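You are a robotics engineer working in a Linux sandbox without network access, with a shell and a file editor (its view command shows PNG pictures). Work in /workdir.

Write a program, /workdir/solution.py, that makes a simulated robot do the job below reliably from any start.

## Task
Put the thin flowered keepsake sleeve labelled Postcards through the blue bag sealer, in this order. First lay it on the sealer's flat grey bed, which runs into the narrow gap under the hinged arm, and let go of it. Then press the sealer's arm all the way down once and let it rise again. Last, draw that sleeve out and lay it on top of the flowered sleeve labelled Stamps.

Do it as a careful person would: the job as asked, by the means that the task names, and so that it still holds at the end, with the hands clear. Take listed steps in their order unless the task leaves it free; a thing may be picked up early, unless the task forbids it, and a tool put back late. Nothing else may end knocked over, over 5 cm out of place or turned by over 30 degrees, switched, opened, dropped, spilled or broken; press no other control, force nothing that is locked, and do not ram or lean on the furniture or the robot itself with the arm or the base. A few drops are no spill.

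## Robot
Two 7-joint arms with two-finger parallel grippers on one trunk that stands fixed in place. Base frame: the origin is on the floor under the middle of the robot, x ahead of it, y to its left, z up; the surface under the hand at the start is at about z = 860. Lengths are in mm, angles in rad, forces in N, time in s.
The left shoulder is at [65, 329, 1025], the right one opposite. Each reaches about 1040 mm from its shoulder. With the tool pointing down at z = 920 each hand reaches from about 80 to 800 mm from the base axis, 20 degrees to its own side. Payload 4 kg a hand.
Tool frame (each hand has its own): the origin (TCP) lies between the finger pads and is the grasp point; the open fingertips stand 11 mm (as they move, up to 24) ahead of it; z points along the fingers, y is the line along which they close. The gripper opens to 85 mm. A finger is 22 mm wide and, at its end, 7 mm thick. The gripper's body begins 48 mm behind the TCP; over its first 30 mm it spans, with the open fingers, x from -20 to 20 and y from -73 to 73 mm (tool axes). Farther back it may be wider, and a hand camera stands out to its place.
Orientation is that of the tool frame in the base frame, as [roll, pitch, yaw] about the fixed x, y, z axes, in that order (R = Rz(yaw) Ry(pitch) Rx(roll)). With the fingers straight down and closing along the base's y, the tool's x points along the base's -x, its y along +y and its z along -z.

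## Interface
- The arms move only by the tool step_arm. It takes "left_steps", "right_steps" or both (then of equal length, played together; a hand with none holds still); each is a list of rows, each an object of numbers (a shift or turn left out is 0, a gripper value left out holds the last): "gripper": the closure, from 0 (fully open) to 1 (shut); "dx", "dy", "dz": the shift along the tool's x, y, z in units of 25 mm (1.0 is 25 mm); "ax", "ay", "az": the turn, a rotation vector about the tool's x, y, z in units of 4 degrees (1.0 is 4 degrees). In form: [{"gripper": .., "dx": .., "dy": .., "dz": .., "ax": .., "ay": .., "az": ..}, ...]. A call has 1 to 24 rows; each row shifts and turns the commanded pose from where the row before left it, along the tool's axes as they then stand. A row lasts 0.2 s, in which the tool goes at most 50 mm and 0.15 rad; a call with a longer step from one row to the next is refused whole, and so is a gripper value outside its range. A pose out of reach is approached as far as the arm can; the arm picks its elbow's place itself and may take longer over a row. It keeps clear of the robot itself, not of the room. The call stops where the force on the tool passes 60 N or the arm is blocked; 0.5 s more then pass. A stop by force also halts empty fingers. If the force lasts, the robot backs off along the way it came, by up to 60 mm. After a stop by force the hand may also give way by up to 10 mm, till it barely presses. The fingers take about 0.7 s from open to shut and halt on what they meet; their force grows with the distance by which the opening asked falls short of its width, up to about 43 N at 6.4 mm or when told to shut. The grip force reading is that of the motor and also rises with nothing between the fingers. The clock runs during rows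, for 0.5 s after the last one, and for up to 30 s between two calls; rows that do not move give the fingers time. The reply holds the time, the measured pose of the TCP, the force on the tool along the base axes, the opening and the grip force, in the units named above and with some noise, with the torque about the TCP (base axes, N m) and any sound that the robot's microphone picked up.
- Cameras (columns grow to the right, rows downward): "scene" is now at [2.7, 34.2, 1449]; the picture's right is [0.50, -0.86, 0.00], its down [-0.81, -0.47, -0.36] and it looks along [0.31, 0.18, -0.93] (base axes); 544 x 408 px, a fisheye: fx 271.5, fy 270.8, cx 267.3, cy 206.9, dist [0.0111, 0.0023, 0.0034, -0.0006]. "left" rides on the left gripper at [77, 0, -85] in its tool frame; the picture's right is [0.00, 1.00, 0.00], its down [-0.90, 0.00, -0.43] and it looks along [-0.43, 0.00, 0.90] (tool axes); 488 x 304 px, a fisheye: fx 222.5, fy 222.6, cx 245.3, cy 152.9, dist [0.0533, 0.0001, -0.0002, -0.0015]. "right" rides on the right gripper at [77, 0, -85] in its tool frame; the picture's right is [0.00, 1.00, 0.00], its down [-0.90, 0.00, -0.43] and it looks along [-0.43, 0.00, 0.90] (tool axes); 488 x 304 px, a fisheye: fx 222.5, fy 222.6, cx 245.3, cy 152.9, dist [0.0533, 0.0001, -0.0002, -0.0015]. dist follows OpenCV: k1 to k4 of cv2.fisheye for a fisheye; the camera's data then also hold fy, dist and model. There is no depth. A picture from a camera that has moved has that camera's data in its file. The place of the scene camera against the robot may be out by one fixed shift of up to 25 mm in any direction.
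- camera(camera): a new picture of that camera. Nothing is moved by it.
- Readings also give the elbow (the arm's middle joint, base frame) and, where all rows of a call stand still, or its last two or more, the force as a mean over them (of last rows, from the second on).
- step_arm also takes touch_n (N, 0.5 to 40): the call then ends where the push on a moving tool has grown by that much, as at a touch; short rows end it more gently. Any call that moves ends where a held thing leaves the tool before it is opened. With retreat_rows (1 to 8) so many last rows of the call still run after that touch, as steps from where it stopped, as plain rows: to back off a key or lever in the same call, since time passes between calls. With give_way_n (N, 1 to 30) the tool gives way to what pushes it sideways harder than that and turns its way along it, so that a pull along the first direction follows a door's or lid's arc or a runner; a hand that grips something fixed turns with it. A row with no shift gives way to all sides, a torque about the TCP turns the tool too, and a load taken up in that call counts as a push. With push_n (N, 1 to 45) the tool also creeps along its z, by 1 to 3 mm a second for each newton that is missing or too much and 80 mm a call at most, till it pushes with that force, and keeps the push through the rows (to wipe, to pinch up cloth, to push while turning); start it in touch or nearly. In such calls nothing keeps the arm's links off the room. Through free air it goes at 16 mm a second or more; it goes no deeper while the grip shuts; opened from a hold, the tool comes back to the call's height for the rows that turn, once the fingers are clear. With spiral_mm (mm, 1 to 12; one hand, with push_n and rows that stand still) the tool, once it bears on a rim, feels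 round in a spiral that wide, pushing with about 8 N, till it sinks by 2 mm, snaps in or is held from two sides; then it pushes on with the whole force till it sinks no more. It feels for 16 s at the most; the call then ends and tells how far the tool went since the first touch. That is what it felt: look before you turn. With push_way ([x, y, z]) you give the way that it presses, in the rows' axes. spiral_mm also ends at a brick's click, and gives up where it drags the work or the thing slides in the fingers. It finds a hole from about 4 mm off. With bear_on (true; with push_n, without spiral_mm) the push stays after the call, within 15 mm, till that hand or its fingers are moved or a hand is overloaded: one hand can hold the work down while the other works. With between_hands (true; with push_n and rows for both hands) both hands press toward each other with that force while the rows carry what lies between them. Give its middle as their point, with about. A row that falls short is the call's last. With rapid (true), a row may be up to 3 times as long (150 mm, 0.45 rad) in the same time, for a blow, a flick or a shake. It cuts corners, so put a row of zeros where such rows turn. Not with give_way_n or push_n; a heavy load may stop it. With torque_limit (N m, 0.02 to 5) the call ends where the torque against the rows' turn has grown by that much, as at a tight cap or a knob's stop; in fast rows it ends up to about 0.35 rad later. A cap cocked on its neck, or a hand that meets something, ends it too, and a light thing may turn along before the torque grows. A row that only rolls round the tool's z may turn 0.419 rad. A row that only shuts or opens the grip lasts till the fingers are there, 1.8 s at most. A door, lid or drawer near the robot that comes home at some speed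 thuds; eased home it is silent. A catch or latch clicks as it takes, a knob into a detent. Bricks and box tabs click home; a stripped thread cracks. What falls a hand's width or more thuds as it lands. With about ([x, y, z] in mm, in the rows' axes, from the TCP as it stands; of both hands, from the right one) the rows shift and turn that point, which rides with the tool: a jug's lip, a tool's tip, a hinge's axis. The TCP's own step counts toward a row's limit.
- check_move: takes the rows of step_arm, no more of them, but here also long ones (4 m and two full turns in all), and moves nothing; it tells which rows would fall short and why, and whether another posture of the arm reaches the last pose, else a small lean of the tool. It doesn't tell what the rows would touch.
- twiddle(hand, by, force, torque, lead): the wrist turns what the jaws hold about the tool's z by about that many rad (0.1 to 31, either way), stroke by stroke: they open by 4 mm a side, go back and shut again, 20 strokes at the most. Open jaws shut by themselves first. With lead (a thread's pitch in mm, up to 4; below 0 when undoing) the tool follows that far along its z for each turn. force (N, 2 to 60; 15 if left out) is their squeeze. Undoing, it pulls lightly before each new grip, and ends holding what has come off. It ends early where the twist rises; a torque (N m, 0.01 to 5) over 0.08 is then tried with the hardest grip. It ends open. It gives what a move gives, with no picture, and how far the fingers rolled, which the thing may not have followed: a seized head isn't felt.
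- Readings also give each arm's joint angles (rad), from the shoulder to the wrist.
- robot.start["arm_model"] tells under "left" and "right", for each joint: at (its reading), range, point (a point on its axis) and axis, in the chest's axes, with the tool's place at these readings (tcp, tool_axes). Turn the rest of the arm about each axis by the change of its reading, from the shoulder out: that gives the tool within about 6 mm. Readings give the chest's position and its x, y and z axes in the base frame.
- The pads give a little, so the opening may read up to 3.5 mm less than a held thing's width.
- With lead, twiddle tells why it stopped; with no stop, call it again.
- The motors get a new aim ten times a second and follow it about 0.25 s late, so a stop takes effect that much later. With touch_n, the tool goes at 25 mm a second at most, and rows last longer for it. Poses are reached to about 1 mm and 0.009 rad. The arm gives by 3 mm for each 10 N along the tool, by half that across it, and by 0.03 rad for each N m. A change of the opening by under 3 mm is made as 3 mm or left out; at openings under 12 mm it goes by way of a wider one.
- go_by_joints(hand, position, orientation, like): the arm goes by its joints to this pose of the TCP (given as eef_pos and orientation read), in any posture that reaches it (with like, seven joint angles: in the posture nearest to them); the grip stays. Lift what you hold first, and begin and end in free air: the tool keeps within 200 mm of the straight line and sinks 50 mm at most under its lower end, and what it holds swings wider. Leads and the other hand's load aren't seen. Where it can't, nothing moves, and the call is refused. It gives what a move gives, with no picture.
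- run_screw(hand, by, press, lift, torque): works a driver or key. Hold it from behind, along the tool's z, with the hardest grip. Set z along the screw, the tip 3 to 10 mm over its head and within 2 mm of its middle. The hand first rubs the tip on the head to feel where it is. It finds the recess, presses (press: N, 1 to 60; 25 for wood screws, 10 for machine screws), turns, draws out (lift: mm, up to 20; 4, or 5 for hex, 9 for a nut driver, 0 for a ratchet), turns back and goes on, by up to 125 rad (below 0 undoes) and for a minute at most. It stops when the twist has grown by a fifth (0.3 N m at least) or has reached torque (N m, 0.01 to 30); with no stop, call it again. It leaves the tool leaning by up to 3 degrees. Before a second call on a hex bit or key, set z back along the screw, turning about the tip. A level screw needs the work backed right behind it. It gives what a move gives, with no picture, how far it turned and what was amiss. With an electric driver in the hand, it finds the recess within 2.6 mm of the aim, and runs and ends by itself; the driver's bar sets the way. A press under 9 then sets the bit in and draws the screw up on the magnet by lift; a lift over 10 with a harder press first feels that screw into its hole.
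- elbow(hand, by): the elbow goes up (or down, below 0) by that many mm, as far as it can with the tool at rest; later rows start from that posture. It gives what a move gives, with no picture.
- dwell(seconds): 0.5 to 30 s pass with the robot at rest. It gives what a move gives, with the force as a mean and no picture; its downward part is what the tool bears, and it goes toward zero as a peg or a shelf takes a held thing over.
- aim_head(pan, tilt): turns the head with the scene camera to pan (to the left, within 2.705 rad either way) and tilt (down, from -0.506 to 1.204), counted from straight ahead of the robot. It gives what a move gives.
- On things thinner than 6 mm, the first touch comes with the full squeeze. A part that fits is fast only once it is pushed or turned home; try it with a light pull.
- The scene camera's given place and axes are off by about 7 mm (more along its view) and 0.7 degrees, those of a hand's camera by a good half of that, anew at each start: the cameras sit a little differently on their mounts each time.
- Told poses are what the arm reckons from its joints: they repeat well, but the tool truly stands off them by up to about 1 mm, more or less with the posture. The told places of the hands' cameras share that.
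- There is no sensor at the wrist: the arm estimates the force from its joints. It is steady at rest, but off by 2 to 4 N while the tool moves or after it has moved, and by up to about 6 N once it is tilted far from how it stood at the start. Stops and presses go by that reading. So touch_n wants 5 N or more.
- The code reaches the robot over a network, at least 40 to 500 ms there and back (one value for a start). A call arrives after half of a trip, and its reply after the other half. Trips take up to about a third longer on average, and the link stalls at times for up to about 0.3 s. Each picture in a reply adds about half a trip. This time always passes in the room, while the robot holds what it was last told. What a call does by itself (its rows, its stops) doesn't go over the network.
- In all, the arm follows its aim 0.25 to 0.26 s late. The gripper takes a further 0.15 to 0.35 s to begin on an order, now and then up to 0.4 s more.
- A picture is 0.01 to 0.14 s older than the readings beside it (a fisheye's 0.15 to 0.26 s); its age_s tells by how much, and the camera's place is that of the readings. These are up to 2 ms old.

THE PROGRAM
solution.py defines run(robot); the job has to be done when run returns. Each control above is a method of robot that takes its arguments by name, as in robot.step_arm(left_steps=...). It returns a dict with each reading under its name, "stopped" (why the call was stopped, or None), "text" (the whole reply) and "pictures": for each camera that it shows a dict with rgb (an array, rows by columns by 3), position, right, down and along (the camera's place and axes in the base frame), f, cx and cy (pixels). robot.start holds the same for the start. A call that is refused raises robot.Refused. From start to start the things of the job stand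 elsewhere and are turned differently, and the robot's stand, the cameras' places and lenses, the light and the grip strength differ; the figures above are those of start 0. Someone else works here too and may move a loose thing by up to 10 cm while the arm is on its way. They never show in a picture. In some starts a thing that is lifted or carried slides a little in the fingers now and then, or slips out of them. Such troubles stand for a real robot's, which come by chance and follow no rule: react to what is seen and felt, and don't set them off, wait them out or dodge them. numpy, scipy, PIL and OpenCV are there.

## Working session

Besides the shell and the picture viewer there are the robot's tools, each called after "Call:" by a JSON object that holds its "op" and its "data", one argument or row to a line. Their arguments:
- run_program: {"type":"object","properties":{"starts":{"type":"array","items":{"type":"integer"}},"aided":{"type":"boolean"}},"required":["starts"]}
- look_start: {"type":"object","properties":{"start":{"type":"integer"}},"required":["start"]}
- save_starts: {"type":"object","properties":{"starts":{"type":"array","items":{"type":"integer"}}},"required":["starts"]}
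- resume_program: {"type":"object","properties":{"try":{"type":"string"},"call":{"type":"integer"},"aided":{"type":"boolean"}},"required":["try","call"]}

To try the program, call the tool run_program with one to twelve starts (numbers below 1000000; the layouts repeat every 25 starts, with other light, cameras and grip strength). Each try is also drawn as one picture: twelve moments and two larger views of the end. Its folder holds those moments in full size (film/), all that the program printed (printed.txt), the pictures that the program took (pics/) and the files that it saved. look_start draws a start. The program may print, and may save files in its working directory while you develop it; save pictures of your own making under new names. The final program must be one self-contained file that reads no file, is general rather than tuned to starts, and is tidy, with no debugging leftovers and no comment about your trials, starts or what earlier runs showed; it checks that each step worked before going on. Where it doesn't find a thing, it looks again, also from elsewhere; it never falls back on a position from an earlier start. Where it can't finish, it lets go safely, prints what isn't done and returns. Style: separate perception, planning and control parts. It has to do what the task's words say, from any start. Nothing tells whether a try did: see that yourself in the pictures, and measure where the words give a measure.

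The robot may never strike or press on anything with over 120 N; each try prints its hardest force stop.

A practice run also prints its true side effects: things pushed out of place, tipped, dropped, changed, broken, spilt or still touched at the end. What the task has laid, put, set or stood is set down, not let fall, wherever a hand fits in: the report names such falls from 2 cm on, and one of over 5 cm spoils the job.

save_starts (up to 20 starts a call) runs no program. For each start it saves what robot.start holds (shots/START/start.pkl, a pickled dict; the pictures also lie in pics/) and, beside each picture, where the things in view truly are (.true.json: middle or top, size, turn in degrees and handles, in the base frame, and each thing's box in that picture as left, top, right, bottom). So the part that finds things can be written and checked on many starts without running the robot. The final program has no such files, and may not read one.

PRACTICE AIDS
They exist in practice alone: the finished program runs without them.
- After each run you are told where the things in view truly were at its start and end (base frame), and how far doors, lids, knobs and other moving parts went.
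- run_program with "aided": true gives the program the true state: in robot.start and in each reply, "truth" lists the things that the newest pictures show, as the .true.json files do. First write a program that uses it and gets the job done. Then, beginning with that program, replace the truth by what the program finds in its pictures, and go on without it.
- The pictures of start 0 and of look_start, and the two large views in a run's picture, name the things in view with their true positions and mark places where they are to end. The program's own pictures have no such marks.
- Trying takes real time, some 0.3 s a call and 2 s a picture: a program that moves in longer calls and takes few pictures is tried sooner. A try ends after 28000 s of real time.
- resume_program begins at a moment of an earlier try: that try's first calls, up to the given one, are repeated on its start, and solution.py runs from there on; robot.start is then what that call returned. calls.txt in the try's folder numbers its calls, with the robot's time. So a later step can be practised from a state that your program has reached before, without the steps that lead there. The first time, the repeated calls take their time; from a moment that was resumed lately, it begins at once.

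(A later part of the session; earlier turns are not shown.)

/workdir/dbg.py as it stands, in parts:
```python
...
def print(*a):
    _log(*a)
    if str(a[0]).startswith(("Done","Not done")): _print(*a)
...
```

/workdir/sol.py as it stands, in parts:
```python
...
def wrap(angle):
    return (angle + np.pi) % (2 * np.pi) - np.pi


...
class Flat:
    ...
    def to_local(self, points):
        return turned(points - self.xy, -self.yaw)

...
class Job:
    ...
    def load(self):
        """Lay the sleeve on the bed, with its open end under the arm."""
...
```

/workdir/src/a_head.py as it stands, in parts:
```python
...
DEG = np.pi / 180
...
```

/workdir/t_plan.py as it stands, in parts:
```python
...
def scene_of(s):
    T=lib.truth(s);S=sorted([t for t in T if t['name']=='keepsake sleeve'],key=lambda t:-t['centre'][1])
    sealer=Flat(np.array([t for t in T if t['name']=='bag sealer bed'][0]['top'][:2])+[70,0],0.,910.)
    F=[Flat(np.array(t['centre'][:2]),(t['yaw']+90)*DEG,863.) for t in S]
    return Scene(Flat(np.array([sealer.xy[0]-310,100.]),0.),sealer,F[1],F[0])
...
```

```bash
cd /workdir && cat src/g_job.py
```

```text
# ---------------------------------------------------------------------------
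# The job
# ---------------------------------------------------------------------------

class Job:
    """Each stage looks, makes one move, and is called again until it finds its work done."""

    DESK_MIDDLE = np.array([380.0, 0.0])
    LEFT_SIDE = -40.0  # the left hand works on what lies at a greater y

    def __init__(self, robot):
        self.robot = robot
        self.left, self.right = Arm(robot, LEFT), Arm(robot, RIGHT)
        self.eyes = Eyes(robot)
        self.scene = None
        self.drawn_yaw = None
        self.before_press = None

    # Looking

    def park(self):
        self.right.park()
        self.left.park()
        return True

    def look_down(self, xy, spin=0.0):
        self.right.park()
        self.left.reach([self.left.aloft(plan_look(LEFT, xy, spin))])
        return self.eyes.view("left")

    def search(self, *labels):
        """Places of things anywhere on the desk: from the head, else from the left hand."""
        def views():
            self.park()
            yield self.eyes.view("scene"), self.DESK_MIDDLE, 480
            for pan in (0.5, -0.5):
                self.robot.aim_head(pan=pan, tilt=HEAD_TILT)
                view = self.eyes.view("scene")
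                self.robot.aim_head(pan=0.0, tilt=HEAD_TILT)
                yield view, self.DESK_MIDDLE, 480
            for xy in self.DESK_MIDDLE + [(-120, 170), (0, 170), (-40, -130)]:
                yield self.look_down(xy), xy, 300

        found = {}
        for view, centre, radius in views():
            for label in labels:
                found[label] = found.get(label) or self.eyes.find(label, view, centre, radius, Eyes.CLEAR)
            if all(found.values()):
                return list(found.values())
        raise Trouble("can't find " + " or ".join(label for label in labels if not found[label]))

    def measure_sleeve(self, xy):
        """The Postcards sleeve, last known at xy, and the view from above it; far off, the head's sight of it."""
        for _ in range(5):
            if xy[1] > self.LEFT_SIDE:
                spins = (0.0,) if "left" in self.eyes.shifts else (np.pi, 0.0)
                views = [self.look_down(xy, spin) for spin in spins]
                places = [self.eyes.find(POSTCARDS, view, xy, 130) for view in views]
                if all(places):
                    aimed, xy = length(places[0].xy - xy) < 60, np.mean([place.xy for place in places], 0)
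                    if aimed and (len(views) == 1 or self.eyes.calibrate_hand("left", views, places)):
                        return replace(places[-1], xy=xy), views[-1]
                    continue
            place, = self.search(POSTCARDS)
            xy = place.xy
            if xy[1] <= self.LEFT_SIDE:
                return place, None
        raise Trouble("can't get a clear view of the Postcards sleeve")

    def measure_sealer(self, last):
        view = self.look_down(last.to_base([BED[0] / 2, 0.0]))
        return self.eyes.find(SEALER, view, last.xy, 130) or self.search(SEALER)[0]

    def survey(self):
        """Find the sleeves, the sealer and the desk's edge."""
        self.robot.aim_head(pan=0.0, tilt=HEAD_TILT)
        sleeve, sealer = self.search(POSTCARDS, SEALER)
        for arm in (self.left, self.right):
            arm.high_x = sealer.xy[0] - 80
        sleeve, _ = self.measure_sleeve(sleeve.xy)
        sealer = self.measure_sealer(sealer)
        edge = self.measure_edge(sleeve, sealer)
        self.left.park()
        self.eyes.calibrate_scene(self.eyes.view("scene"), {POSTCARDS: sleeve, SEALER: sealer})
        self.scene = Scene(edge, sealer, self.search(STAMPS)[0], sleeve)
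        return True

    def measure_edge(self, sleeve, sealer):
        """The desk's front edge. The camera ends up over the desk, where it can't see the edge's face."""
        edge = Flat(sealer.to_base([BED[0] - 100, 0.0]), sealer.yaw)
        for aside in (0, 0, -60, -60, 60, 60):
            view = self.look_down(edge.to_base([50, aside]), np.pi / 3)
            last, seen = edge, find_desk_edge(view, edge.xy, [sleeve])
            if seen and min(seen.to_local(sleeve.xy)[0], seen.to_local(sealer.to_base([BED[0], 0]))[0]) > 0:
                edge = seen
                if edge.near(last, 8, 2 * DEG):
                    return edge
        raise Trouble("can't find the desk's edge")

    def observe(self):
        scene = self.scene
        scene.sleeve, view = self.measure_sleeve(scene.sleeve.xy)
        if view and scene.on_bed:
            scene.sealer = self.eyes.find(SEALER, view, scene.sealer.xy, 130) or self.measure_sealer(scene.sealer)

    def confirm(self, arm):
        if not self.eyes.still_at(arm.side, self.scene.sleeve):
            raise Trouble("the sleeve isn't where it was")

    # Moves

    def slide(self, route):
        """Draw the sleeve with a fingertip so that its middle follows a route."""
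        scene = self.scene
        arm, other = (self.left, self.right) if route[0][1] > self.LEFT_SIDE else (self.right, self.left)
        paths = plan_slide(scene, arm.model, route)
        if not paths:
            raise Trouble("there is no room for a fingertip on the sleeve")
        other.park()
        arm.shut()
        path = paths[arm.reach(*([lifted(path[0], 100), lifted(path[0], 10), *path] for path in paths))]
        arm.move(lifted(path[0], 10))
        error = arm.press_on(path[0], 2.5)
        self.confirm(arm)
        arm.move(*(lifted(pose, error) for pose in path[1:]), step=10, slack=12)
        arm.retreat()
        scene.sleeve = replace(scene.sleeve, xy=route[-1])

    def slide_to(self, goal):
        self.slide(plan_route(self.scene, goal))

    def turn(self, angle):
        """Turn the sleeve with a fingertip of each hand, by the angle or a fair share of it."""
        count = np.ceil(abs(angle) / (50 * DEG))
        paths = next(filter(None, (plan_turn(self.scene, 1.1 * angle / (count + more)) for more in range(3))), None)
        if not paths:
            raise Trouble("there is no room to turn the sleeve")
        strokes = {}
        for arm, path in zip((self.left, self.right), paths):
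            arm.shut()
            arm.reach([lifted(path[0], 100), *path])
            arm.move(lifted(path[0], 10))
            error = arm.press_on(path[0], 5.0)
            strokes[arm] = [lifted(pose, error) for pose in path[1:]]
        self.confirm(self.left)
        move_together(strokes)
        move_together({arm: interpolate([arm.aim, lifted(arm.aim, 90)], 20, 1) for arm in strokes})

    def turn_on_bed(self, yaw):
        spot = self.scene.sealer.to_base(TURNING)
        if length(self.scene.sleeve.xy - spot) > 18:
            self.slide_to(spot)
        else:
            self.turn(wrap(yaw - self.scene.sleeve.yaw))

    def pinch(self, grasp, onward):
        """Take the overhanging sleeve by its faces, in a posture that can go on along one of these ways."""
        arm, approach = self.left, grasp.approach(self.scene.sleeve)
        self.right.park()
        arm.reach(*(approach + way for way in onward))
        arm.grip(grasp.opening)
        arm.move(approach[1], step=20)
        self.confirm(arm)
        arm.move(approach[2], step=15)
        if arm.feel(approach[3], 10.0, step=5) and length(arm.aim[0] - approach[3][0]) > 6:
            raise Trouble("a finger met something beside the sleeve")
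        arm.grip(*np.linspace(grasp.opening, 0, 5)[1:], 0.0, 0.0, 0.0)
        if not arm.holds:
            raise Trouble("the fingers closed on nothing")
        arm.trail = [arm.aim]

    def let_go(self, opening):
        """Lower the pinched edge by opening slowly, and draw the hand out."""
        self.left.grip(*np.linspace(10, opening, 8), opening)
        self.left.retreat()

    def check_grasp(self, grasp, view):
        """The grasp as it now is; the sleeve may have slid in the fingers."""
        if not self.left.holds:
            raise Trouble("the sleeve slipped out of the fingers")
        expected = grasp.place(self.left.pose)
        place = self.eyes.in_hand(view, expected)
        return grasp if place is None or place.near(expected, 7, 3 * DEG) else grasp.seen(self.left.pose, place)

    def lift_to_bed(self):
        """One move toward getting the sleeve from the desk onto the bed."""
        scene = self.scene
        place = plan_desk_overhang(scene)
        if place is None:
            self.turn(wrap(2 * (scene.edge.yaw + np.pi / 2 - scene.sleeve.yaw)) / 2)
        elif place is not scene.sleeve:
            self.slide_to(place.xy)
        else:
            self.carry_to_bed(ranked(desk_grasps(scene, place, desk_stations(scene)))[0])

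    def carry_to_bed(self, grasp):
        scene, arm = self.scene, self.left

        def ways():
            return [(place, plan_bed_carry(scene, grasp, place) + grasp.approach(place)[::-1])
                    for place in plan_bed_places(scene, grasp)]
        if not ways():
            raise Trouble("there is no place on the bed within reach")
        self.pinch(grasp, [way for _, way in ways()])
        arm.move(*ways()[0][1][:2], step=12)
        grasp = self.check_grasp(grasp, self.eyes.view("scene"))
        place, way = next(((place, way) for place, way in ways() if arm.can_follow(way[2:])), (None, None))
        if place is None:
            raise Trouble("there is no way to the bed")
        arm.move(way[2], step=15, turn=0.07)
        arm.move(way[3], step=5)
        self.let_go(grasp.opening)
        scene.sleeve = place

    def carry_to_stamps(self):
        scene, arm = self.scene, self.left
        grasp = square_grasp(scene, scene.sleeve.yaw)

        def way(laying):
            return laying.carry + [laying.lower[0], laying.lower[10], *plan_retreat(laying.lower[-1])]
        layings = plan_layings(scene, grasp, grasp.approach(scene.sleeve)[-1])
        if not layings:
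            raise Trouble("there is no way to the Stamps sleeve")
        self.pinch(grasp, [way(laying) for laying in layings])
        for _ in range(4):
            laying = next((laying for laying in layings if arm.can_follow(way(laying))), None)
            if laying is None:
                raise Trouble("there is no way to the Stamps sleeve")
            arm.move(*laying.carry, step=15, turn=0.07)
            view, stamps = self.eyes.view("scene"), scene.stamps
            held = self.check_grasp(grasp, view)
            self.check_stamps(view, self.eyes.view(arm.side))
            if held is grasp and scene.stamps is stamps:
                break
            grasp = held
            layings = plan_layings(scene, grasp, arm.aim)
        arm.move(lifted(laying.lower[0], 15), step=12)
        arm.move(laying.lower[0], step=4)
        arm.follow(laying.lower[1:], openings=laying.openings[1:])
        arm.retreat()
        scene.sleeve = replace(scene.sleeve, xy=scene.stamps.xy)

    def check_stamps(self, *views):
        """Take note if the Stamps sleeve is seen elsewhere than it was."""
        for view in views:
            place = self.eyes.find(STAMPS, view, self.scene.stamps.xy, 130)
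            if place:
                if not place.near(self.scene.stamps, 15, 6 * DEG):
                    self.scene.stamps = place
                return

    def press(self):
        """Follow the handle down until it goes no farther."""
        scene, arm = self.scene, self.left
        path = plan_press(scene.sealer)
        arm.shut()
        before = self.look_down(path[0][0][:2])
        arm.reach([lifted(path[0], 20), path[0], path[-1]])
        self.confirm(arm)
        arm.move(path[0], step=6, slack=40)
        arm.follow(path[1:-3], slack=40)
        stalls = 0
        while stalls < 2 and arm.pose[0][2] > path[-1][0][2] - 10:
            height = arm.pose[0][2]
            stopped = arm.play([(at_height(path[-3][0][:2], arm.aim[0][2] - 4), path[-1][1])], slack=45)
            stalls = 2 if stopped else (stalls + 1) * (height - arm.pose[0][2] < 1.2)
        if stalls == 2 and arm.pose[0][2] < path[-1][0][2] + 18:
            self.before_press = before
        self.robot.dwell(seconds=1.0)
        arm.move(*path[-4::-4], lifted(path[0], 20), step=8, slack=45)

    # Stages

    def load(self):
        """Lay the sleeve on the bed, with its open end under the arm."""
        scene = self.scene
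        self.observe()
        if not scene.on_bed:
            self.lift_to_bed()
            return False
        seated = scene.bed_place(SEATED, scene.sealer.yaw)
        if abs(wrap(scene.sleeve.yaw - seated.yaw)) > 8 * DEG:
            self.turn_on_bed(seated.yaw)
        elif length(scene.sleeve.xy - seated.xy) > 8:
            self.slide_to(seated.xy)
        else:
            return True
        return False

    def seal(self):
        """Press the arm down once, and see it risen."""
        if not self.before_press:
            if self.load():
                self.press()
            return False
        xy = plan_press(self.scene.sealer)[0][0][:2]
        return handle_unchanged((self.before_press, self.look_down(xy)), self.scene.sealer)

    def stack(self):
        """Draw the sleeve out and lay it on the Stamps sleeve."""
        scene = self.scene
        self.observe()
        if not scene.on_bed:
            self.park()
            self.check_stamps(self.eyes.view("scene"))
            if length(scene.sleeve.xy - scene.stamps.xy) < 25:
                return True
            if outside(scene.stamps.to_local(scene.sleeve.to_base(SLEEVE_POINTS)), SLEEVE_BOX).min() < -15:
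                self.slide(np.array([scene.sleeve.xy, scene.stamps.xy]))
            else:
                self.lift_to_bed()
            return False
        if self.drawn_yaw is None:
            self.check_stamps(self.eyes.view("scene"))
            self.drawn_yaw = plan_drawn_yaw(scene)
        overhang = plan_bed_overhang(scene, scene.sleeve.yaw)
        if abs(wrap(scene.sleeve.yaw - self.drawn_yaw)) > 12 * DEG:
            self.turn_on_bed(self.drawn_yaw)
        elif (np.abs(turned(scene.sleeve.xy - overhang.xy, -scene.sealer.yaw)) > [12, 4]).any():
            self.slide_to(overhang.xy)
        else:
            self.carry_to_stamps()
        return False

    def recover(self):
        """Take a held sleeve back to where it was pinched, and raise the hands."""
        for arm in (self.left, self.right):
            try:
                if arm.holds and arm.trail:
                    arm.follow(interpolate([arm.aim, *arm.trail[::-1]], 20, 0.12), slack=15)
                    self.let_go(66.0)
                else:
                    arm.retreat()
            except Trouble as trouble:
                print(f"While backing off: {trouble}.")

    def persist(self, stage):
        """Call a stage until it is done or has gone wrong too often; returns whether it is done."""
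        patience = 8
        for _ in range(40):
            try:
                if stage():
                    return True
            except Trouble as trouble:
                print(f"Trouble: {trouble}.")
                self.recover()
                patience -= 3 if isinstance(trouble, Stopped) else 1
                if patience <= 0:
                    break
        return False


def run(robot):
    job = Job(robot)
    stages = [("finding the things", job.survey), ("laying the sleeve on the bed", job.load),
              ("pressing the arm", job.seal), ("laying the sleeve on the Stamps sleeve", job.stack)]
    while stages and job.persist(stages[0][1]):
        stages.pop(0)
    job.persist(job.park)
    print("Not done: " + "; ".join(name for name, _ in stages) + "." if stages else "Done.")
```

```bash
cd /workdir && cat src/d_perception.py && cat dbg.py && cat lg.sh t_plan.py
```

```text
# ---------------------------------------------------------------------------
# Perception
# ---------------------------------------------------------------------------

CELL = 4.0
LEANING = 11 * DEG  # a sleeve that rests on both desk and bed is tilted by more than this


def colour_features(rgb):
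    """Log brightness, redness and yellowness: light and colour cast only add constants."""
    mix = np.array([[0.1, 0.3, 0.1], [1.2, -1.2, 0.0], [0.0, 1.0, -1.0]], np.float32)
    return np.log(np.asarray(rgb, np.float32) + 4) @ mix.T


def blur(image, cells):
    return cv2.GaussianBlur(np.asarray(image, np.float32), (0, 0), cells)


class View:
    """A fisheye picture that can be read at points of the base frame."""

    def __init__(self, picture, shift=(0, 0, 0)):
        self.picture = picture
        self.axes = np.column_stack([picture["right"], picture["down"], picture["along"]])
        self.position = picture["position"] + self.axes @ shift
        self.rgb = blur(picture["rgb"], 0.7)

    def pixels(self, points):
        picture = self.picture
        local = (points - self.position) @ self.axes
        radius = length(local[..., :2]) + 1e-9
        angle = np.arctan2(radius, local[..., 2])
        bent = angle * np.polyval([*picture["dist"][::-1], 1.0], np.minimum(angle, 1.4) ** 2)
        scale = (bent / radius)[..., None] * [picture["f"], picture["fy"]]
        return (local[..., :2] * scale + [picture["cx"], picture["cy"]]).astype(np.float32)

    def colours(self, points):
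        """Colours at a grid of points; black where the picture doesn't reach."""
        return cv2.remap(self.rgb, self.pixels(points), None, cv2.INTER_LINEAR)

    def on_plane(self, point, z):
        """Where the line of sight through a point meets a level plane."""
        sight = point - self.position
        return (self.position + sight * (z - self.position[2]) / sight[2])[:2]


class Pattern:
    """The look of a flat face, which can be searched for and fitted in views."""

    WINDOW = 3.0  # cells over which looks are compared

    def __init__(self, points, rgb):
        self.points = at_height(points, 0.0)
        self.rgb = np.asarray(rgb, np.float32)
        self.reach = length(points).max()

    def find(self, view, planes, radius, level=False, tries=2):
        """Best fit (place, score) in about one of these planes, within radius of its middle."""
        guesses = sorted((guess for plane in planes for guess in self._guesses(view, plane, radius, tries)),
                         key=lambda guess: -guess[0])
        return max((self.fit(view, place, level) for _, place in guesses[:tries + 1]), key=lambda fit: fit[1])

    def _guesses(self, view, plane, radius, count):
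        """Peaks of the colour correlation over shifts and turns in a plane."""
        cell = self.reach / 18
        span = np.arange(-20, 21) * cell
        steps = np.arange(-int(radius / cell) - 20, int(radius / cell) + 21) * cell
        places = plane.middle + grid(steps, steps) @ plane.axes[:, :2].T
        rgb = view.colours(places)
        image = self._detail(colour_features(rgb)[..., 1:], rgb.max(-1) > 12, 0.6, 12 / cell)
        image = np.tanh(image / 0.15)
        model = colour_features(self.rgb)[..., 1:]
        model = np.tanh(self._detail(model, np.ones(model.shape[:2], bool), 0.6 * cell / CELL, 12 / CELL) / 0.15)
        first, last = self.points[0, 0, :2], self.points[-1, -1, :2]
        yaws = np.arange(0, 360, 7.5) * DEG
        scores = []
        for yaw in yaws:
            cells = (turned(grid(span, span), -yaw) - first) / (last - first) * (np.array(model.shape[:2]) - 1)
            kernel = cv2.remap(model, cells[..., ::-1].astype(np.float32), None, cv2.INTER_LINEAR)
            scores.append(cv2.matchTemplate(image, kernel, cv2.TM_CCORR) / (kernel ** 2).sum())
        best, best_yaw, places = np.max(scores, 0), yaws[np.argmax(scores, 0)], places[20:-20, 20:-20]
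        for _ in range(count):
            peak = np.unravel_index(best.argmax(), best.shape)
            axes = plane.axes @ Rotation.from_rotvec(best_yaw[peak] * UP).as_matrix()
            yield best[peak], Flat.of(places[peak], axes)
            best = np.where(length(places - places[peak]) < 30, -1.0, best)

    @staticmethod
    def _detail(features, seen, fine, coarse):
        """Band-passed features; what wasn't seen counts for nothing."""
        weight = seen.astype(np.float32)

        def mean(cells):
            return blur(features * weight[..., None], cells) / (blur(weight, cells)[..., None] + 1e-4)
        return (mean(fine) - mean(coarse)) * weight[..., None]

    def _compare(self, view, middle, axes, fine):
        """Details of picture and model, and their local gain and correlation."""
        rgb = view.colours(self.points @ axes.T + middle)
        seen = rgb.max(-1) > 12
        image = self._detail(colour_features(rgb), seen, fine, self.WINDOW + fine)
        model = self._detail(colour_features(self.rgb), seen, fine, self.WINDOW + fine)
        both, of_image, of_model = (blur((a * b).sum(-1), self.WINDOW)
                                    for a, b in ((image, model), (image, image), (model, model)))
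        return image, model, both / (of_model + 1e-5), both / np.sqrt(of_image * of_model + 1e-8)

    def fit(self, view, guess, level=False):
        """Refine a place in all six freedoms, or in its plane alone.

        Returns the place and a score, the share of the face that was recognised.
        Hidden parts correlate badly and so drop out of the fit.
        """
        middle, axes = guess.middle, guess.axes
        for index, fine in enumerate([2.0] * 6 + [1.2] * 8 + [0.7] * 8):
            image, model, gain, match = self._compare(view, middle, axes, fine)
            error = image - np.clip(gain, 0.4, 1.6)[..., None] * model
            weight = np.clip(match, 0.02, 1) ** 4 / (1 + (error ** 2).sum(-1) / 0.08 ** 2)
            sight = self.points - (view.position - middle) @ axes
            slope = np.stack(np.gradient(image, CELL, axis=(0, 1)), -1)
            freedoms = [0, 1, 5] if level or index < 3 else [0, 1, 2, 3, 4, 5]
            columns = []
            for shift, twist in np.eye(6).reshape(6, 2, 3)[freedoms]:
                motion = shift + np.cross(twist / self.reach, self.points)
                apparent = motion[..., :2] - motion[..., 2:] * sight[..., :2] / sight[..., 2:]
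                columns.append((slope * apparent[:, :, None]).sum(-1).ravel())
            jacobian = np.column_stack(columns)
            weighted = jacobian.T * np.repeat(weight.ravel(), 3)
            change = np.zeros(6)
            change[freedoms] = -np.linalg.solve(weighted @ jacobian + 1e-5 * np.eye(len(freedoms)),
                                                weighted @ error.ravel())
            change *= min(1.3, 8 / (np.abs(change).max() + 1e-9))
            middle = middle + axes @ change[:3]
            axes = axes @ Rotation.from_rotvec(change[3:] / self.reach).as_matrix()
        _, _, gain, match = self._compare(view, middle, axes, 0.7)
        whole = self._detail(colour_features(self.rgb), np.ones(match.shape, bool), 0.7, self.WINDOW + 0.7)
        contrast = (whole ** 2).sum(-1)
        score = contrast[(match > 0.8) & (gain > 0.3)].sum() / contrast.sum()
        return Flat.of(middle, axes), score


def sleeve_pattern(label):
    rgb = np.array([[INKS[mark] for mark in row] for row in PRINTS[label].split()])[::-1].swapaxes(0, 1)
    xs, ys = (((np.arange(count) + 0.5) / count * 2 - 1) * half for count, half in zip(rgb.shape, SLEEVE_HALF))
    return Pattern(grid(xs, ys), rgb)


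def sealer_pattern():
    """The sealer's level top with the wood beside it, about the sealer's origin."""
    points = grid(np.arange(-222, 30, CELL), np.arange(-154, 166, CELL))
    wood, blue, grey = (135, 100, 68), (71, 83, 98), (111, 107, 103)
    rgb = np.full(points.shape[:2] + (3,), wood, float)
    for box, colour in ((BED, grey), (BODY, blue), ((-6, 6, -125, 135), (107, 82, 57))):
        share = np.clip(0.5 - outside(points, box) / CELL, 0, 1)[..., None]
        rgb += share * (colour - rgb)
    return Pattern(points, rgb)


def find_desk_edge(view, centre, hidden):
    """The desk's front edge near centre, as a frame whose x points into the desk, or None.

    It is the line along which wood colour most steadily sets in; hidden lists
    sleeves that may lie across it.
    """
    xs, ys = np.arange(-170, 170, 1.0), np.arange(-260, 261, 8.0)
    best = (0.0, None)
    for yaw in np.arange(-12, 12.1, 0.5) * DEG:
        frame = Flat(centre, yaw)
        points = frame.to_base(grid(xs, ys))
        rgb = view.colours(at_height(points, DESK_Z))
        warmth = rgb[..., 0] * 1.0 - rgb[..., 2] * 0.5
        usable = rgb.max(-1) > 12
        for sleeve in hidden:
            usable &= outside(sleeve.to_local(points), SLEEVE_BOX) > 8
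        usable = usable[4:] & usable[:-4]
        rise = np.where(usable, np.clip((warmth[4:] - warmth[:-4]) / np.percentile(warmth, 75), -0.5, 0.5), 0)
        strength = rise.sum(1) / np.maximum(usable.sum(1), 25)
        if strength.max() > best[0]:
            best = (strength.max(), Flat(frame.to_base([xs[strength.argmax() + 2], 0.0]), yaw))
    return best[1] if best[0] > 0.15 else None


class Eyes:
    """Finds things in the cameras' pictures, and keeps how far each camera sits off its given place."""

    CLEAR, FAINT = 0.45, 0.2  # scores of a thing that is well seen, and of one that is mostly hidden

    def __init__(self, robot):
        self.robot = robot
        self.patterns = {POSTCARDS: sleeve_pattern(POSTCARDS), STAMPS: sleeve_pattern(STAMPS),
                         SEALER: sealer_pattern()}
        self.shifts = {}

    def view(self, camera):
        self.robot.dwell(seconds=0.5)
        return View(self.robot.camera(camera=camera)["pictures"][camera], self.shifts.get(camera, (0, 0, 0)))

    def find(self, label, view, centre, radius, least=FAINT):
        """A thing within radius of centre, or None. Unless it clearly leans, it lies on the desk or the bed."""
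        pattern = self.patterns[label]
        heights = {POSTCARDS: (DESK_Z + SLEEVE_THICK, BED_Z + SLEEVE_THICK),
                   STAMPS: (DESK_Z + SLEEVE_THICK,), SEALER: (BED_Z,)}[label]
        place, score = pattern.find(view, [Flat(centre, 0.0, z) for z in heights], radius)
        if label != POSTCARDS or place.tilt < LEANING:
            z = min(heights, key=lambda height: abs(height - place.z))
            place, flat_score = pattern.fit(view, Flat(view.on_plane(place.middle, z), place.yaw, z), level=True)
            score = max(score, flat_score)
        return place if score > least else None

    def still_at(self, camera, place):
        """Whether a camera sees the Postcards sleeve at its place."""
        seen, score = self.patterns[POSTCARDS].fit(self.view(camera), place, level=True)
        return score > self.FAINT and seen.near(place, 12 if camera in self.shifts else 25, 5 * DEG)

    def in_hand(self, view, expected):
        """The Postcards sleeve in the plane in which the hand holds it, or None."""
        pattern = self.patterns[POSTCARDS]
        place, score = pattern.find(view, [expected], 50, level=True)
        return place if score > self.CLEAR else None

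    def calibrate_hand(self, camera, views, places):
        """Two views from opposite sides err oppositely; returns whether they were fit for that."""
        error = (places[1].xy - places[0].xy) / 2
        if length(error) > 15 or abs(wrap(places[1].yaw - places[0].yaw)) > 3 * DEG:
            return False
        self.shifts[camera] = at_height(error, 0.0) @ views[0].axes
        return True

    def calibrate_scene(self, view, known):
        """Shift the scene camera so that it sees things where they are known to be."""
        errors = []
        for label, place in known.items():
            seen, score = self.patterns[label].find(view, [place], 50)
            if score > self.CLEAR:
                sight = (place.middle - view.position) / length(place.middle - view.position)
                errors.append((np.eye(3) - 0.9 * np.outer(sight, sight), place.middle - seen.middle))
        if errors:
            shift = np.linalg.lstsq(np.vstack([weight for weight, _ in errors]),
                                    np.hstack([weight @ error for weight, error in errors]), rcond=None)[0]
            self.shifts["scene"] = self.shifts.get("scene", 0) + shift @ view.axes


def handle_unchanged(views, sealer):
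    """Whether two views from one place show the sealer's handle at the same height."""
    top = PIVOT + turned(HANDLE, ARM_SWING)
    points = at_height(sealer.to_base(grid(np.arange(-50, 50, 2.0), top[0] + np.arange(-90, 70, 2.0))), top[1])
    before, after = (colour_features(blur(view.colours(points), 2)) for view in views)
    return cv2.matchTemplate(before, after, cv2.TM_CCOEFF_NORMED).item() > 0.75


# ---- debugging harness ----
import time as _time
np.set_printoptions(precision=0, suppress=True, linewidth=200)
_S = {"t": 0, "truth": {}, "last": None}
def _f(p):
    if p is None: return None
    return f"({p.xy[0]:.0f},{p.xy[1]:.0f},{p.z:.0f} y{wrap(p.yaw)/DEG:.0f}" + (f" t{p.tilt/DEG:.0f})" if p.tilt > 0.01 else ")")
_F = open("log.txt", "w")
_print = print
def _log(*a): _print(f"{_S['t']:.0f}#{_S.get('n',0)}", *a, flush=True, file=_F)
def print(*a):
    _log(*a)
    if str(a[0]).startswith(("Done","Not done")): _print(*a)
def _wrap(cls, name, show):
    old = getattr(cls, name)
    def new(self, *a, **k):
        r = old(self, *a, **k)
        s = show(self, r, *a, **k)
        if s: _log(name, s)
        return r
    setattr(cls, name, new)
def _pre(cls, name, show):
    old = getattr(cls, name)
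    def new(self, *a, **k):
        s = show(self, *a, **k)
        if s is not None: _log(">>", name, s)
        return old(self, *a, **k)
    setattr(cls, name, new)
class _Spy:
    def __init__(self, robot): self._r = robot; self.start = robot.start; self.Refused = robot.Refused
    def __getattr__(self, n):
        f = getattr(self._r, n)
        def call(**k):
            _S["n"] = _S.get("n", 0) + 1
            try: d = f(**k)
            except self.Refused as e:
                _log("REFUSED", n, str(e)[:110]); raise
            _S["t"] = d.get("time_s", _S["t"])
            if n == "check_move":
                for s in ("left", "right"):
                    if d.get(s + " hand would fall short"): _log("  short", s, d[s + " hand would fall short"].replace(" (1 is at the shoulder)", "").split("; another")[0][-75:])
            elif d.get("stopped") and "as was asked" not in d["stopped"]: _log("STOPPED", d["stopped"][:160], d["left_eef_pos"], d["left_wrist_force"])
            if n == "go_by_joints": _log("  swing", np.round(d[k["hand"] + "_joint angles"], 1).tolist())
            for s in ("left", "right"):
                if n == "step_arm" and d[s + "_elbow"][2] < 1130: _log("LOW ELBOW", s, d[s + "_elbow"], np.round(d[s + "_joint angles"], 1).tolist())
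            if d.get("heard"): _log("HEARD", d["heard"])
            if n == "camera" and d.get("truth"):
                T = sorted(f"{t['name'][:6]}({t['centre'][0]:.0f},{t['centre'][1]:.0f},{t['centre'][2]:.0f} y{(t['yaw']+270)%360-180:.0f} t{t['tilt']:.0f})" for t in d["truth"] if t["name"] in ("keepsake sleeve", "bag sealer"))
                new = [t for t in T if t not in _S["truth"]]
                for t in new: _S["truth"][t] = 1
                if new: _log("    TRUE", *new)
            return d
        return call
_wrap(Job, "observe", lambda s, r: f"{_f(s.scene.sleeve)} sealer {_f(s.scene.sealer)}")
_wrap(Job, "measure_sealer", lambda s, r, *a: _f(r))
_wrap(Job, "measure_edge", lambda s, r, *a: f"{_f(r)} {r.yaw/DEG:.1f}")
_wrap(Job, "search", lambda s, r, *a: f"{a} {[_f(p) for p in r]}")
_wrap(Eyes, "calibrate_scene", lambda s, r, *a: str(s.shifts))
_wrap(Eyes, "in_hand", lambda s, r, v, e: f"{_f(r)} expected {_f(e)}")
_wrap(Job, "check_stamps", lambda s, r, *a: _f(s.scene.stamps))
_wrap(Job, "pinch", lambda s, r, *a: f"w {s.left.read('gripper_width')} q {np.round(s.left.read('joint angles'),1).tolist()}")
_wrap(Job, "press", lambda s, r, *a: f"ok {s.before_press is not None}")
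_pre(Job, "slide", lambda s, g: g[-1])
_pre(Job, "turn", lambda s, a: round(a / DEG))
_pre(Job, "carry_to_bed", lambda s, g: f"{g.spot} h{wrap(g.angle+s.scene.sleeve.yaw)/DEG:.0f}")
_pre(Job, "carry_to_stamps", lambda s: "")
_pre(Arm, "follow", lambda s, P, **k: f"LAY h{heading_of(P[0][1])/DEG:.0f} t{np.arcsin(-P[0][1][2,2])/DEG:.0f}" if "openings" in k else None)
_pre(Job, "press", lambda s: "")
_run = run
def run(robot):
    _run(_Spy(robot)); _log("end")
# usage: lg.sh RUNPREFIX [grep pattern] [width] [max lines]
for d in runs/$1*; do echo "== $d"; cat $d/log.txt | grep -E "${2:-.}" | awk '{k=$2 $3 $4; if(k==p){n++} else {if(n)print "   (x" n " more)"; n=0; print; p=k}} END{if(n)print "   (x" n " more)"}' | cut -c1-${3:-130} | head -${4:-14}; done
import warnings,time;warnings.simplefilter('ignore')
from sol import *
import lib
np.set_printoptions(precision=0,suppress=True)
def scene_of(s):
    T=lib.truth(s);S=sorted([t for t in T if t['name']=='keepsake sleeve'],key=lambda t:-t['centre'][1])
    sealer=Flat(np.array([t for t in T if t['name']=='bag sealer bed'][0]['top'][:2])+[70,0],0.,910.)
    F=[Flat(np.array(t['centre'][:2]),(t['yaw']+90)*DEG,863.) for t in S]
    return Scene(Flat(np.array([sealer.xy[0]-310,100.]),0.),sealer,F[1],F[0])
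if __name__=='__main__':
  for s in range(25):
    sc=scene_of(s);t0=time.time()
    pl=plan_desk_overhang(sc)
    if pl is None: print(s,'no station',sc.sleeve.yaw/DEG);continue
    route=plan_route(sc,pl.xy);sl=plan_slide(sc,LEFT,route)
    sc.sleeve=pl;G=desk_grasps(sc,pl,desk_stations(sc));g=ranked(G)[0]
    B=plan_bed_places(sc,g)
    o=f'{s} E{sc.edge.xy[0]:.0f} yaw{wrap(pl.yaw)/DEG:.0f} at{pl.xy} d{sc.depth(pl.xy):.0f} via{route[1]} tip{sl[0][0][0][:2] if sl else None} pull{pull_back(sc,pl):.0f} spot{g.spot} h{wrap(g.angle+pl.yaw)/DEG:.0f} tcp{pl.to_base(g.spot)} sc{max(a for a,_ in G):.0f}'
    if B: o+=f' | bed{sc.sealer.to_local(B[0].xy)} h{wrap(g.angle+B[0].yaw)/DEG:.0f}'
    t1=time.time()
    sc.sleeve=sc.bed_place(SEATED,0.);y=plan_drawn_yaw(sc);g=square_grasp(sc,y)
    Ls=plan_layings(sc,g,g.approach(plan_bed_overhang(sc,y))[-1])
    if Ls:
        l=Ls[0];z=l.lower[0][1][:,2]
        o+=f' | yaw{y/DEG:.0f} n{len(Ls)} h{np.arctan2(z[1],z[0])/DEG:.0f} t{-np.arcsin(z[2])/DEG:.0f} ask{l.askew:.0f} z{l.carry[0][0][2]-910:.0f}'
    print(o,f'{t1-t0:.1f}s {time.time()-t1:.1f}s')
  sc=scene_of(6)
  for y in (-100,-90,-70,-50,-45,-20,-8,45,100):
    sc.sleeve=sc.bed_place(TURNING,y*DEG);p=plan_turn(sc,np.clip(-y,-50,50)*DEG)
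    print(y,None if p is None else (length(p[0][0][0]-p[1][0][0]).round(),p[0][0][0],p[0][-1][0]))
```

```bash
cd /workdir && ls runs/023_start2 && grep -n "" runs/023_start2/log.txt | awk -F'#' '{split($2,a," "); if (a[1]>=222 && a[1]<=246) print}' | cut -c1-420 | head -50
```

```text
calls.txt
film
film.png
log.txt
pics
printed.txt
solution.py
45:292#222     TRUE keepsa(319,248,911 y-3 t0)
46:298#228     TRUE keepsa(317,250,911 y-3 t0)
47:298#228 observe (317,249,913 y-3) sealer (459,147,910 y-0)
48:298#228 >> carry_to_stamps 
49:313#236 Trouble: the left arm fell short of its aim.
50:314#237 While backing off: the left arm fell short of its aim.
51:315#239   short left row 1 (row 1: joint 1, 6 at its end; short by 51.0 mm and 0.0 rad
52:327#240   swing [0.3, -0.2, -0.0, 1.6, 0.0, 1.7, 2.4]
53:330#244 observe (317,249,913 y-3) sealer (459,146,910 y-0)
54:330#244 >> carry_to_stamps 
```

```bash
cd /workdir && sed -n 226,242p runs/023_start2/calls.txt | cut -c1-700; sed -n 54,70p runs/023_start2/log.txt | cut -c1-200
```

```text
226 297.1 s step_arm
227 298.2 s dwell
228 298.3 s camera
229 304.9 s step_arm
230 305.0 s check_move
231 307.3 s step_arm
232 309.5 s step_arm
233 311.3 s step_arm
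234 312.4 s dwell
235 312.5 s camera
236 313.4 s step_arm
237 314.3 s step_arm
238 315.4 s step_arm
239 315.5 s check_move
240 327.3 s go_by_joints
241 327.4 s check_move
242 328.6 s step_arm
330#244 >> carry_to_stamps 
344#252 Trouble: the left arm fell short of its aim.
344#253 While backing off: the left arm fell short of its aim.
346#255   short left row 1 (row 1: joint 1, 6 at its end; short by 51.0 mm and 0.0 rad
358#256   swing [0.3, -0.2, -0.0, 1.6, -0.0, 1.7, 2.4]
360#260 observe (317,249,913 y-3) sealer (459,146,910 y-0)
360#260 >> carry_to_stamps 
375#268 Trouble: the left arm fell short of its aim.
375#269 While backing off: the left arm fell short of its aim.
376#271   short left row 1 (row 1: joint 1, 6 at its end; short by 51.0 mm and 0.0 rad
389#272   swing [0.3, -0.2, 0.0, 1.6, 0.0, 1.7, 2.4]
391#276 observe (317,249,913 y-3) sealer (458,146,910 y-0)
391#276 >> carry_to_stamps 
406#284 Trouble: the left arm fell short of its aim.
406#285 While backing off: the left arm fell short of its aim.
407#287   short left row 1 (row 1: joint 1, 6 at its end; short by 51.0 mm and 0.0 rad
419#288   swing [0.3, -0.2, 0.0, 1.6, 0.0, 1.7, 2.4]
```

View /workdir/runs/023_start2/film.png

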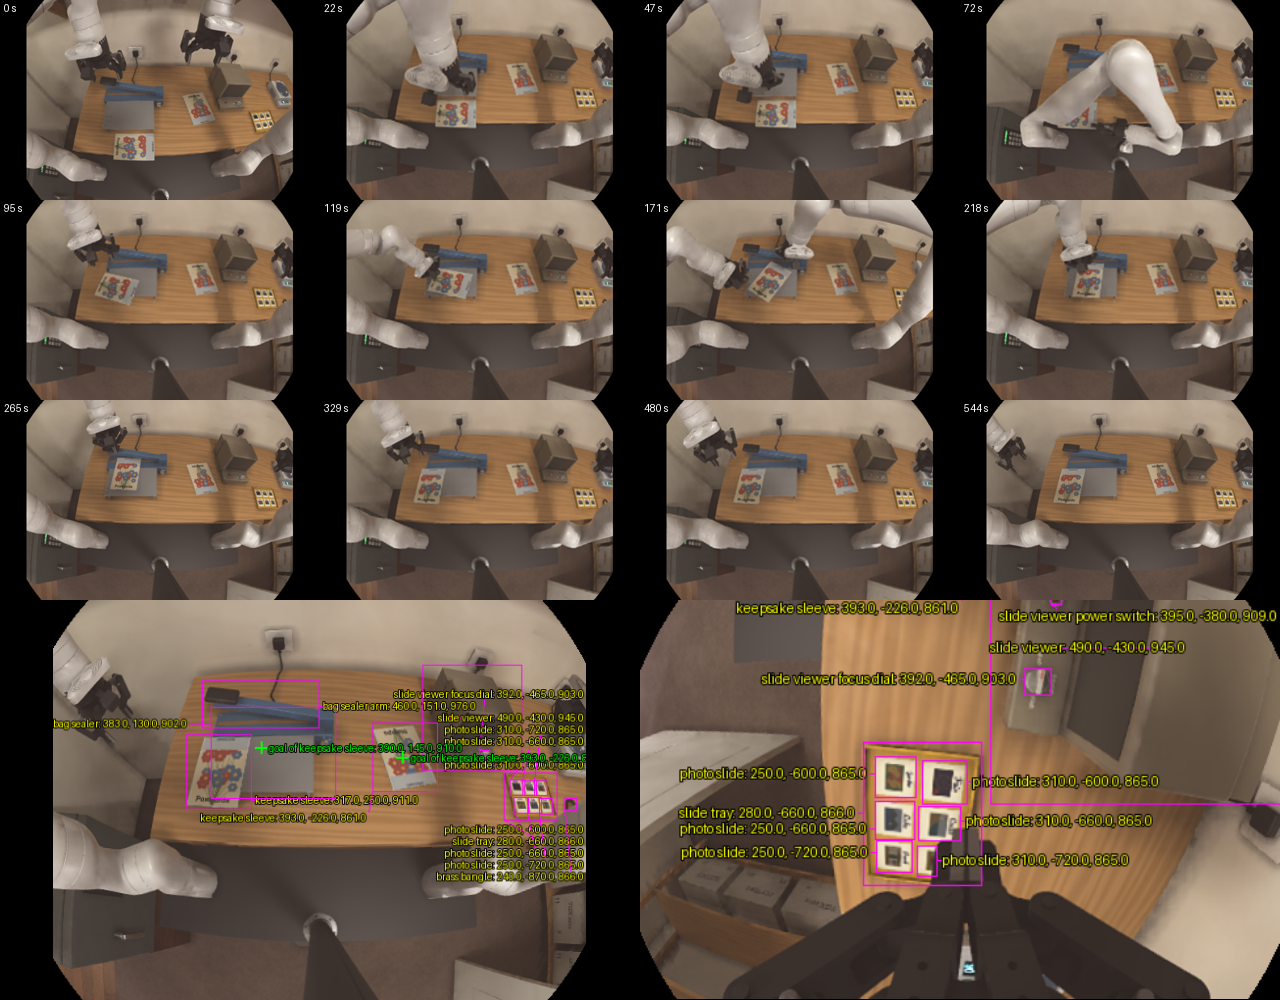

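```bash
cd /workdir && cat > t_tab.py <<'E'
from t_plan import *
import pickle
st=pickle.load(open('shots/0/start.pkl','rb'))
m=st['arm_model']['left']
print(type(m), list(m.keys()) if isinstance(m,dict) else len(m))
print(str(m)[:1500])
for s in range(25):
    sc=scene_of(s)
    print(s,'sealer',sc.sealer.xy,'stamps',sc.stamps.xy,'local',sc.sealer.to_local(sc.stamps.xy),f'yaw {wrap(sc.stamps.yaw)/DEG:.0f}', 'post', sc.sleeve.xy, f'{wrap(sc.sleeve.yaw)/DEG:.0f}')
E
python t_tab.py
```

```text
<class 'dict'> ['at', 'range', 'point', 'axis', 'slides', 'tcp', 'tool_axes']
{'at': [1.7736, -0.16441, 1.08682, 1.39277, 0.14888, 1.81968, 2.48762], 'range': [[-3.05433, 3.05433], [-2.19911, 2.19911], [-3.05433, 3.05433], [0.03491, 2.53073], [-3.05433, 3.05433], [-2.04204, 2.04204], [-3.05433, 3.05433]], 'point': [[60.0, 330.0, -128.4], [65.3, 328.9, 0.0], [78.4, 361.4, 207.5], [81.4, 390.2, 416.0], [237.4, 262.5, 469.0], [318.7, 199.9, 495.4], [318.9, 199.3, 327.9]], 'axis': [[0.0, 0.0, -1.0], [0.9795, -0.2013, 0.0], [0.033, 0.1603, 0.9865], [0.6315, 0.7617, -0.1449], [0.7682, -0.5895, 0.2496], [0.6091, 0.7931, -0.0013], [0.0018, -0.0031, -1.0]], 'slides': [False, False, False, False, False, False, False], 'tcp': [319.2, 198.8, 185.9], 'tool_axes': [[-1.0, 0.0009, -0.0019], [0.0009, 1.0, -0.0031], [0.0018, -0.0031, -1.0]]}
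0 sealer [510. 195.] stamps [ 330. -182.] local [-180. -377.] yaw -161 post [242. 149.] 91
1 sealer [460.  95.] stamps [ 306. -199.] local [-154. -294.] yaw -172 post [190.  68.] -90
2 sealer [460. 145.] stamps [ 393. -226.] local [ -67. -371.] yaw -169 post [190. 117.] -90
3 sealer [460.  95.] stamps [ 334. -272.] local [-126. -367.] yaw 166 post [200. 136.] -83
4 sealer [510. 145.] stamps [ 279. -354.] local [-231. -499.] yaw 130 post [250. 151.] 81
5 sealer [460. 145.] stamps [ 488. -185.] local [  28. -330.] yaw 113 post [190. 117.] -90
6 sealer [510. 145.] stamps [ 487. -171.] local [ -23. -316.] yaw 101 post [240. 117.] -90
7 sealer [510. 145.] stamps [ 284. -244.] local [-226. -389.] yaw -155 post [240. 117.] -90
8 sealer [460. 145.] stamps [ 374. -200.] local [ -86. -345.] yaw -175 post [190. 117.] -90
9 sealer [460. 195.] stamps [ 256. -158.] local [-204. -353.] yaw -154 post [191.  76.] -88
10 sealer [510. 145.] stamps [ 287. -372.] local [-223. -517.] yaw 72 post [240. 117.] -90
11 sealer [510. 145.] stamps [ 292. -258.] local [-218. -403.] yaw 54 post [240. 117.] -90
12 sealer [510. 195.] stamps [ 359. -125.] local [-151. -320.] yaw -22 post [240. 167.] -90
13 sealer [510. 195.] stamps [ 464. -111.] local [ -46. -306.] yaw 76 post [240. 167.] -90
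14 sealer [460. 195.] stamps [ 399. -153.] local [ -61. -348.] yaw 159 post [190. 168.] -90
15 sealer [560. 145.] stamps [ 535. -143.] local [ -25. -288.] yaw 168 post [305. 132.] 85
16 sealer [510. 145.] stamps [ 295. -198.] local [-215. -343.] yaw -64 post [246. 160.] -84
17 sealer [460. 145.] stamps [ 280. -270.] local [-180. -415.] yaw -95 post [190. 117.] -90
18 sealer [460. 195.] stamps [ 258. -125.] local [-202. -320.] yaw -129 post [190. 167.] -90
19 sealer [510. 145.] stamps [ 430. -195.] local [ -80. -340.] yaw -133 post [244. 224.] 95
20 sealer [510. 145.] stamps [ 401. -197.] local [-109. -342.] yaw 176 post [242. 157.] -89
21 sealer [460. 145.] stamps [ 416. -195.] local [ -44. -340.] yaw -96 post [190. 117.] -90
22 sealer [460. 145.] stamps [ 264. -251.] local [-196. -396.] yaw 101 post [207. 144.] -83
23 sealer [460. 145.] stamps [ 248. -177.] local [-212. -322.] yaw -74 post [190. 117.] -90
24 sealer [510. 195.] stamps [ 479. -127.] local [ -31. -322.] yaw 118 post [240. 167.] -90
```

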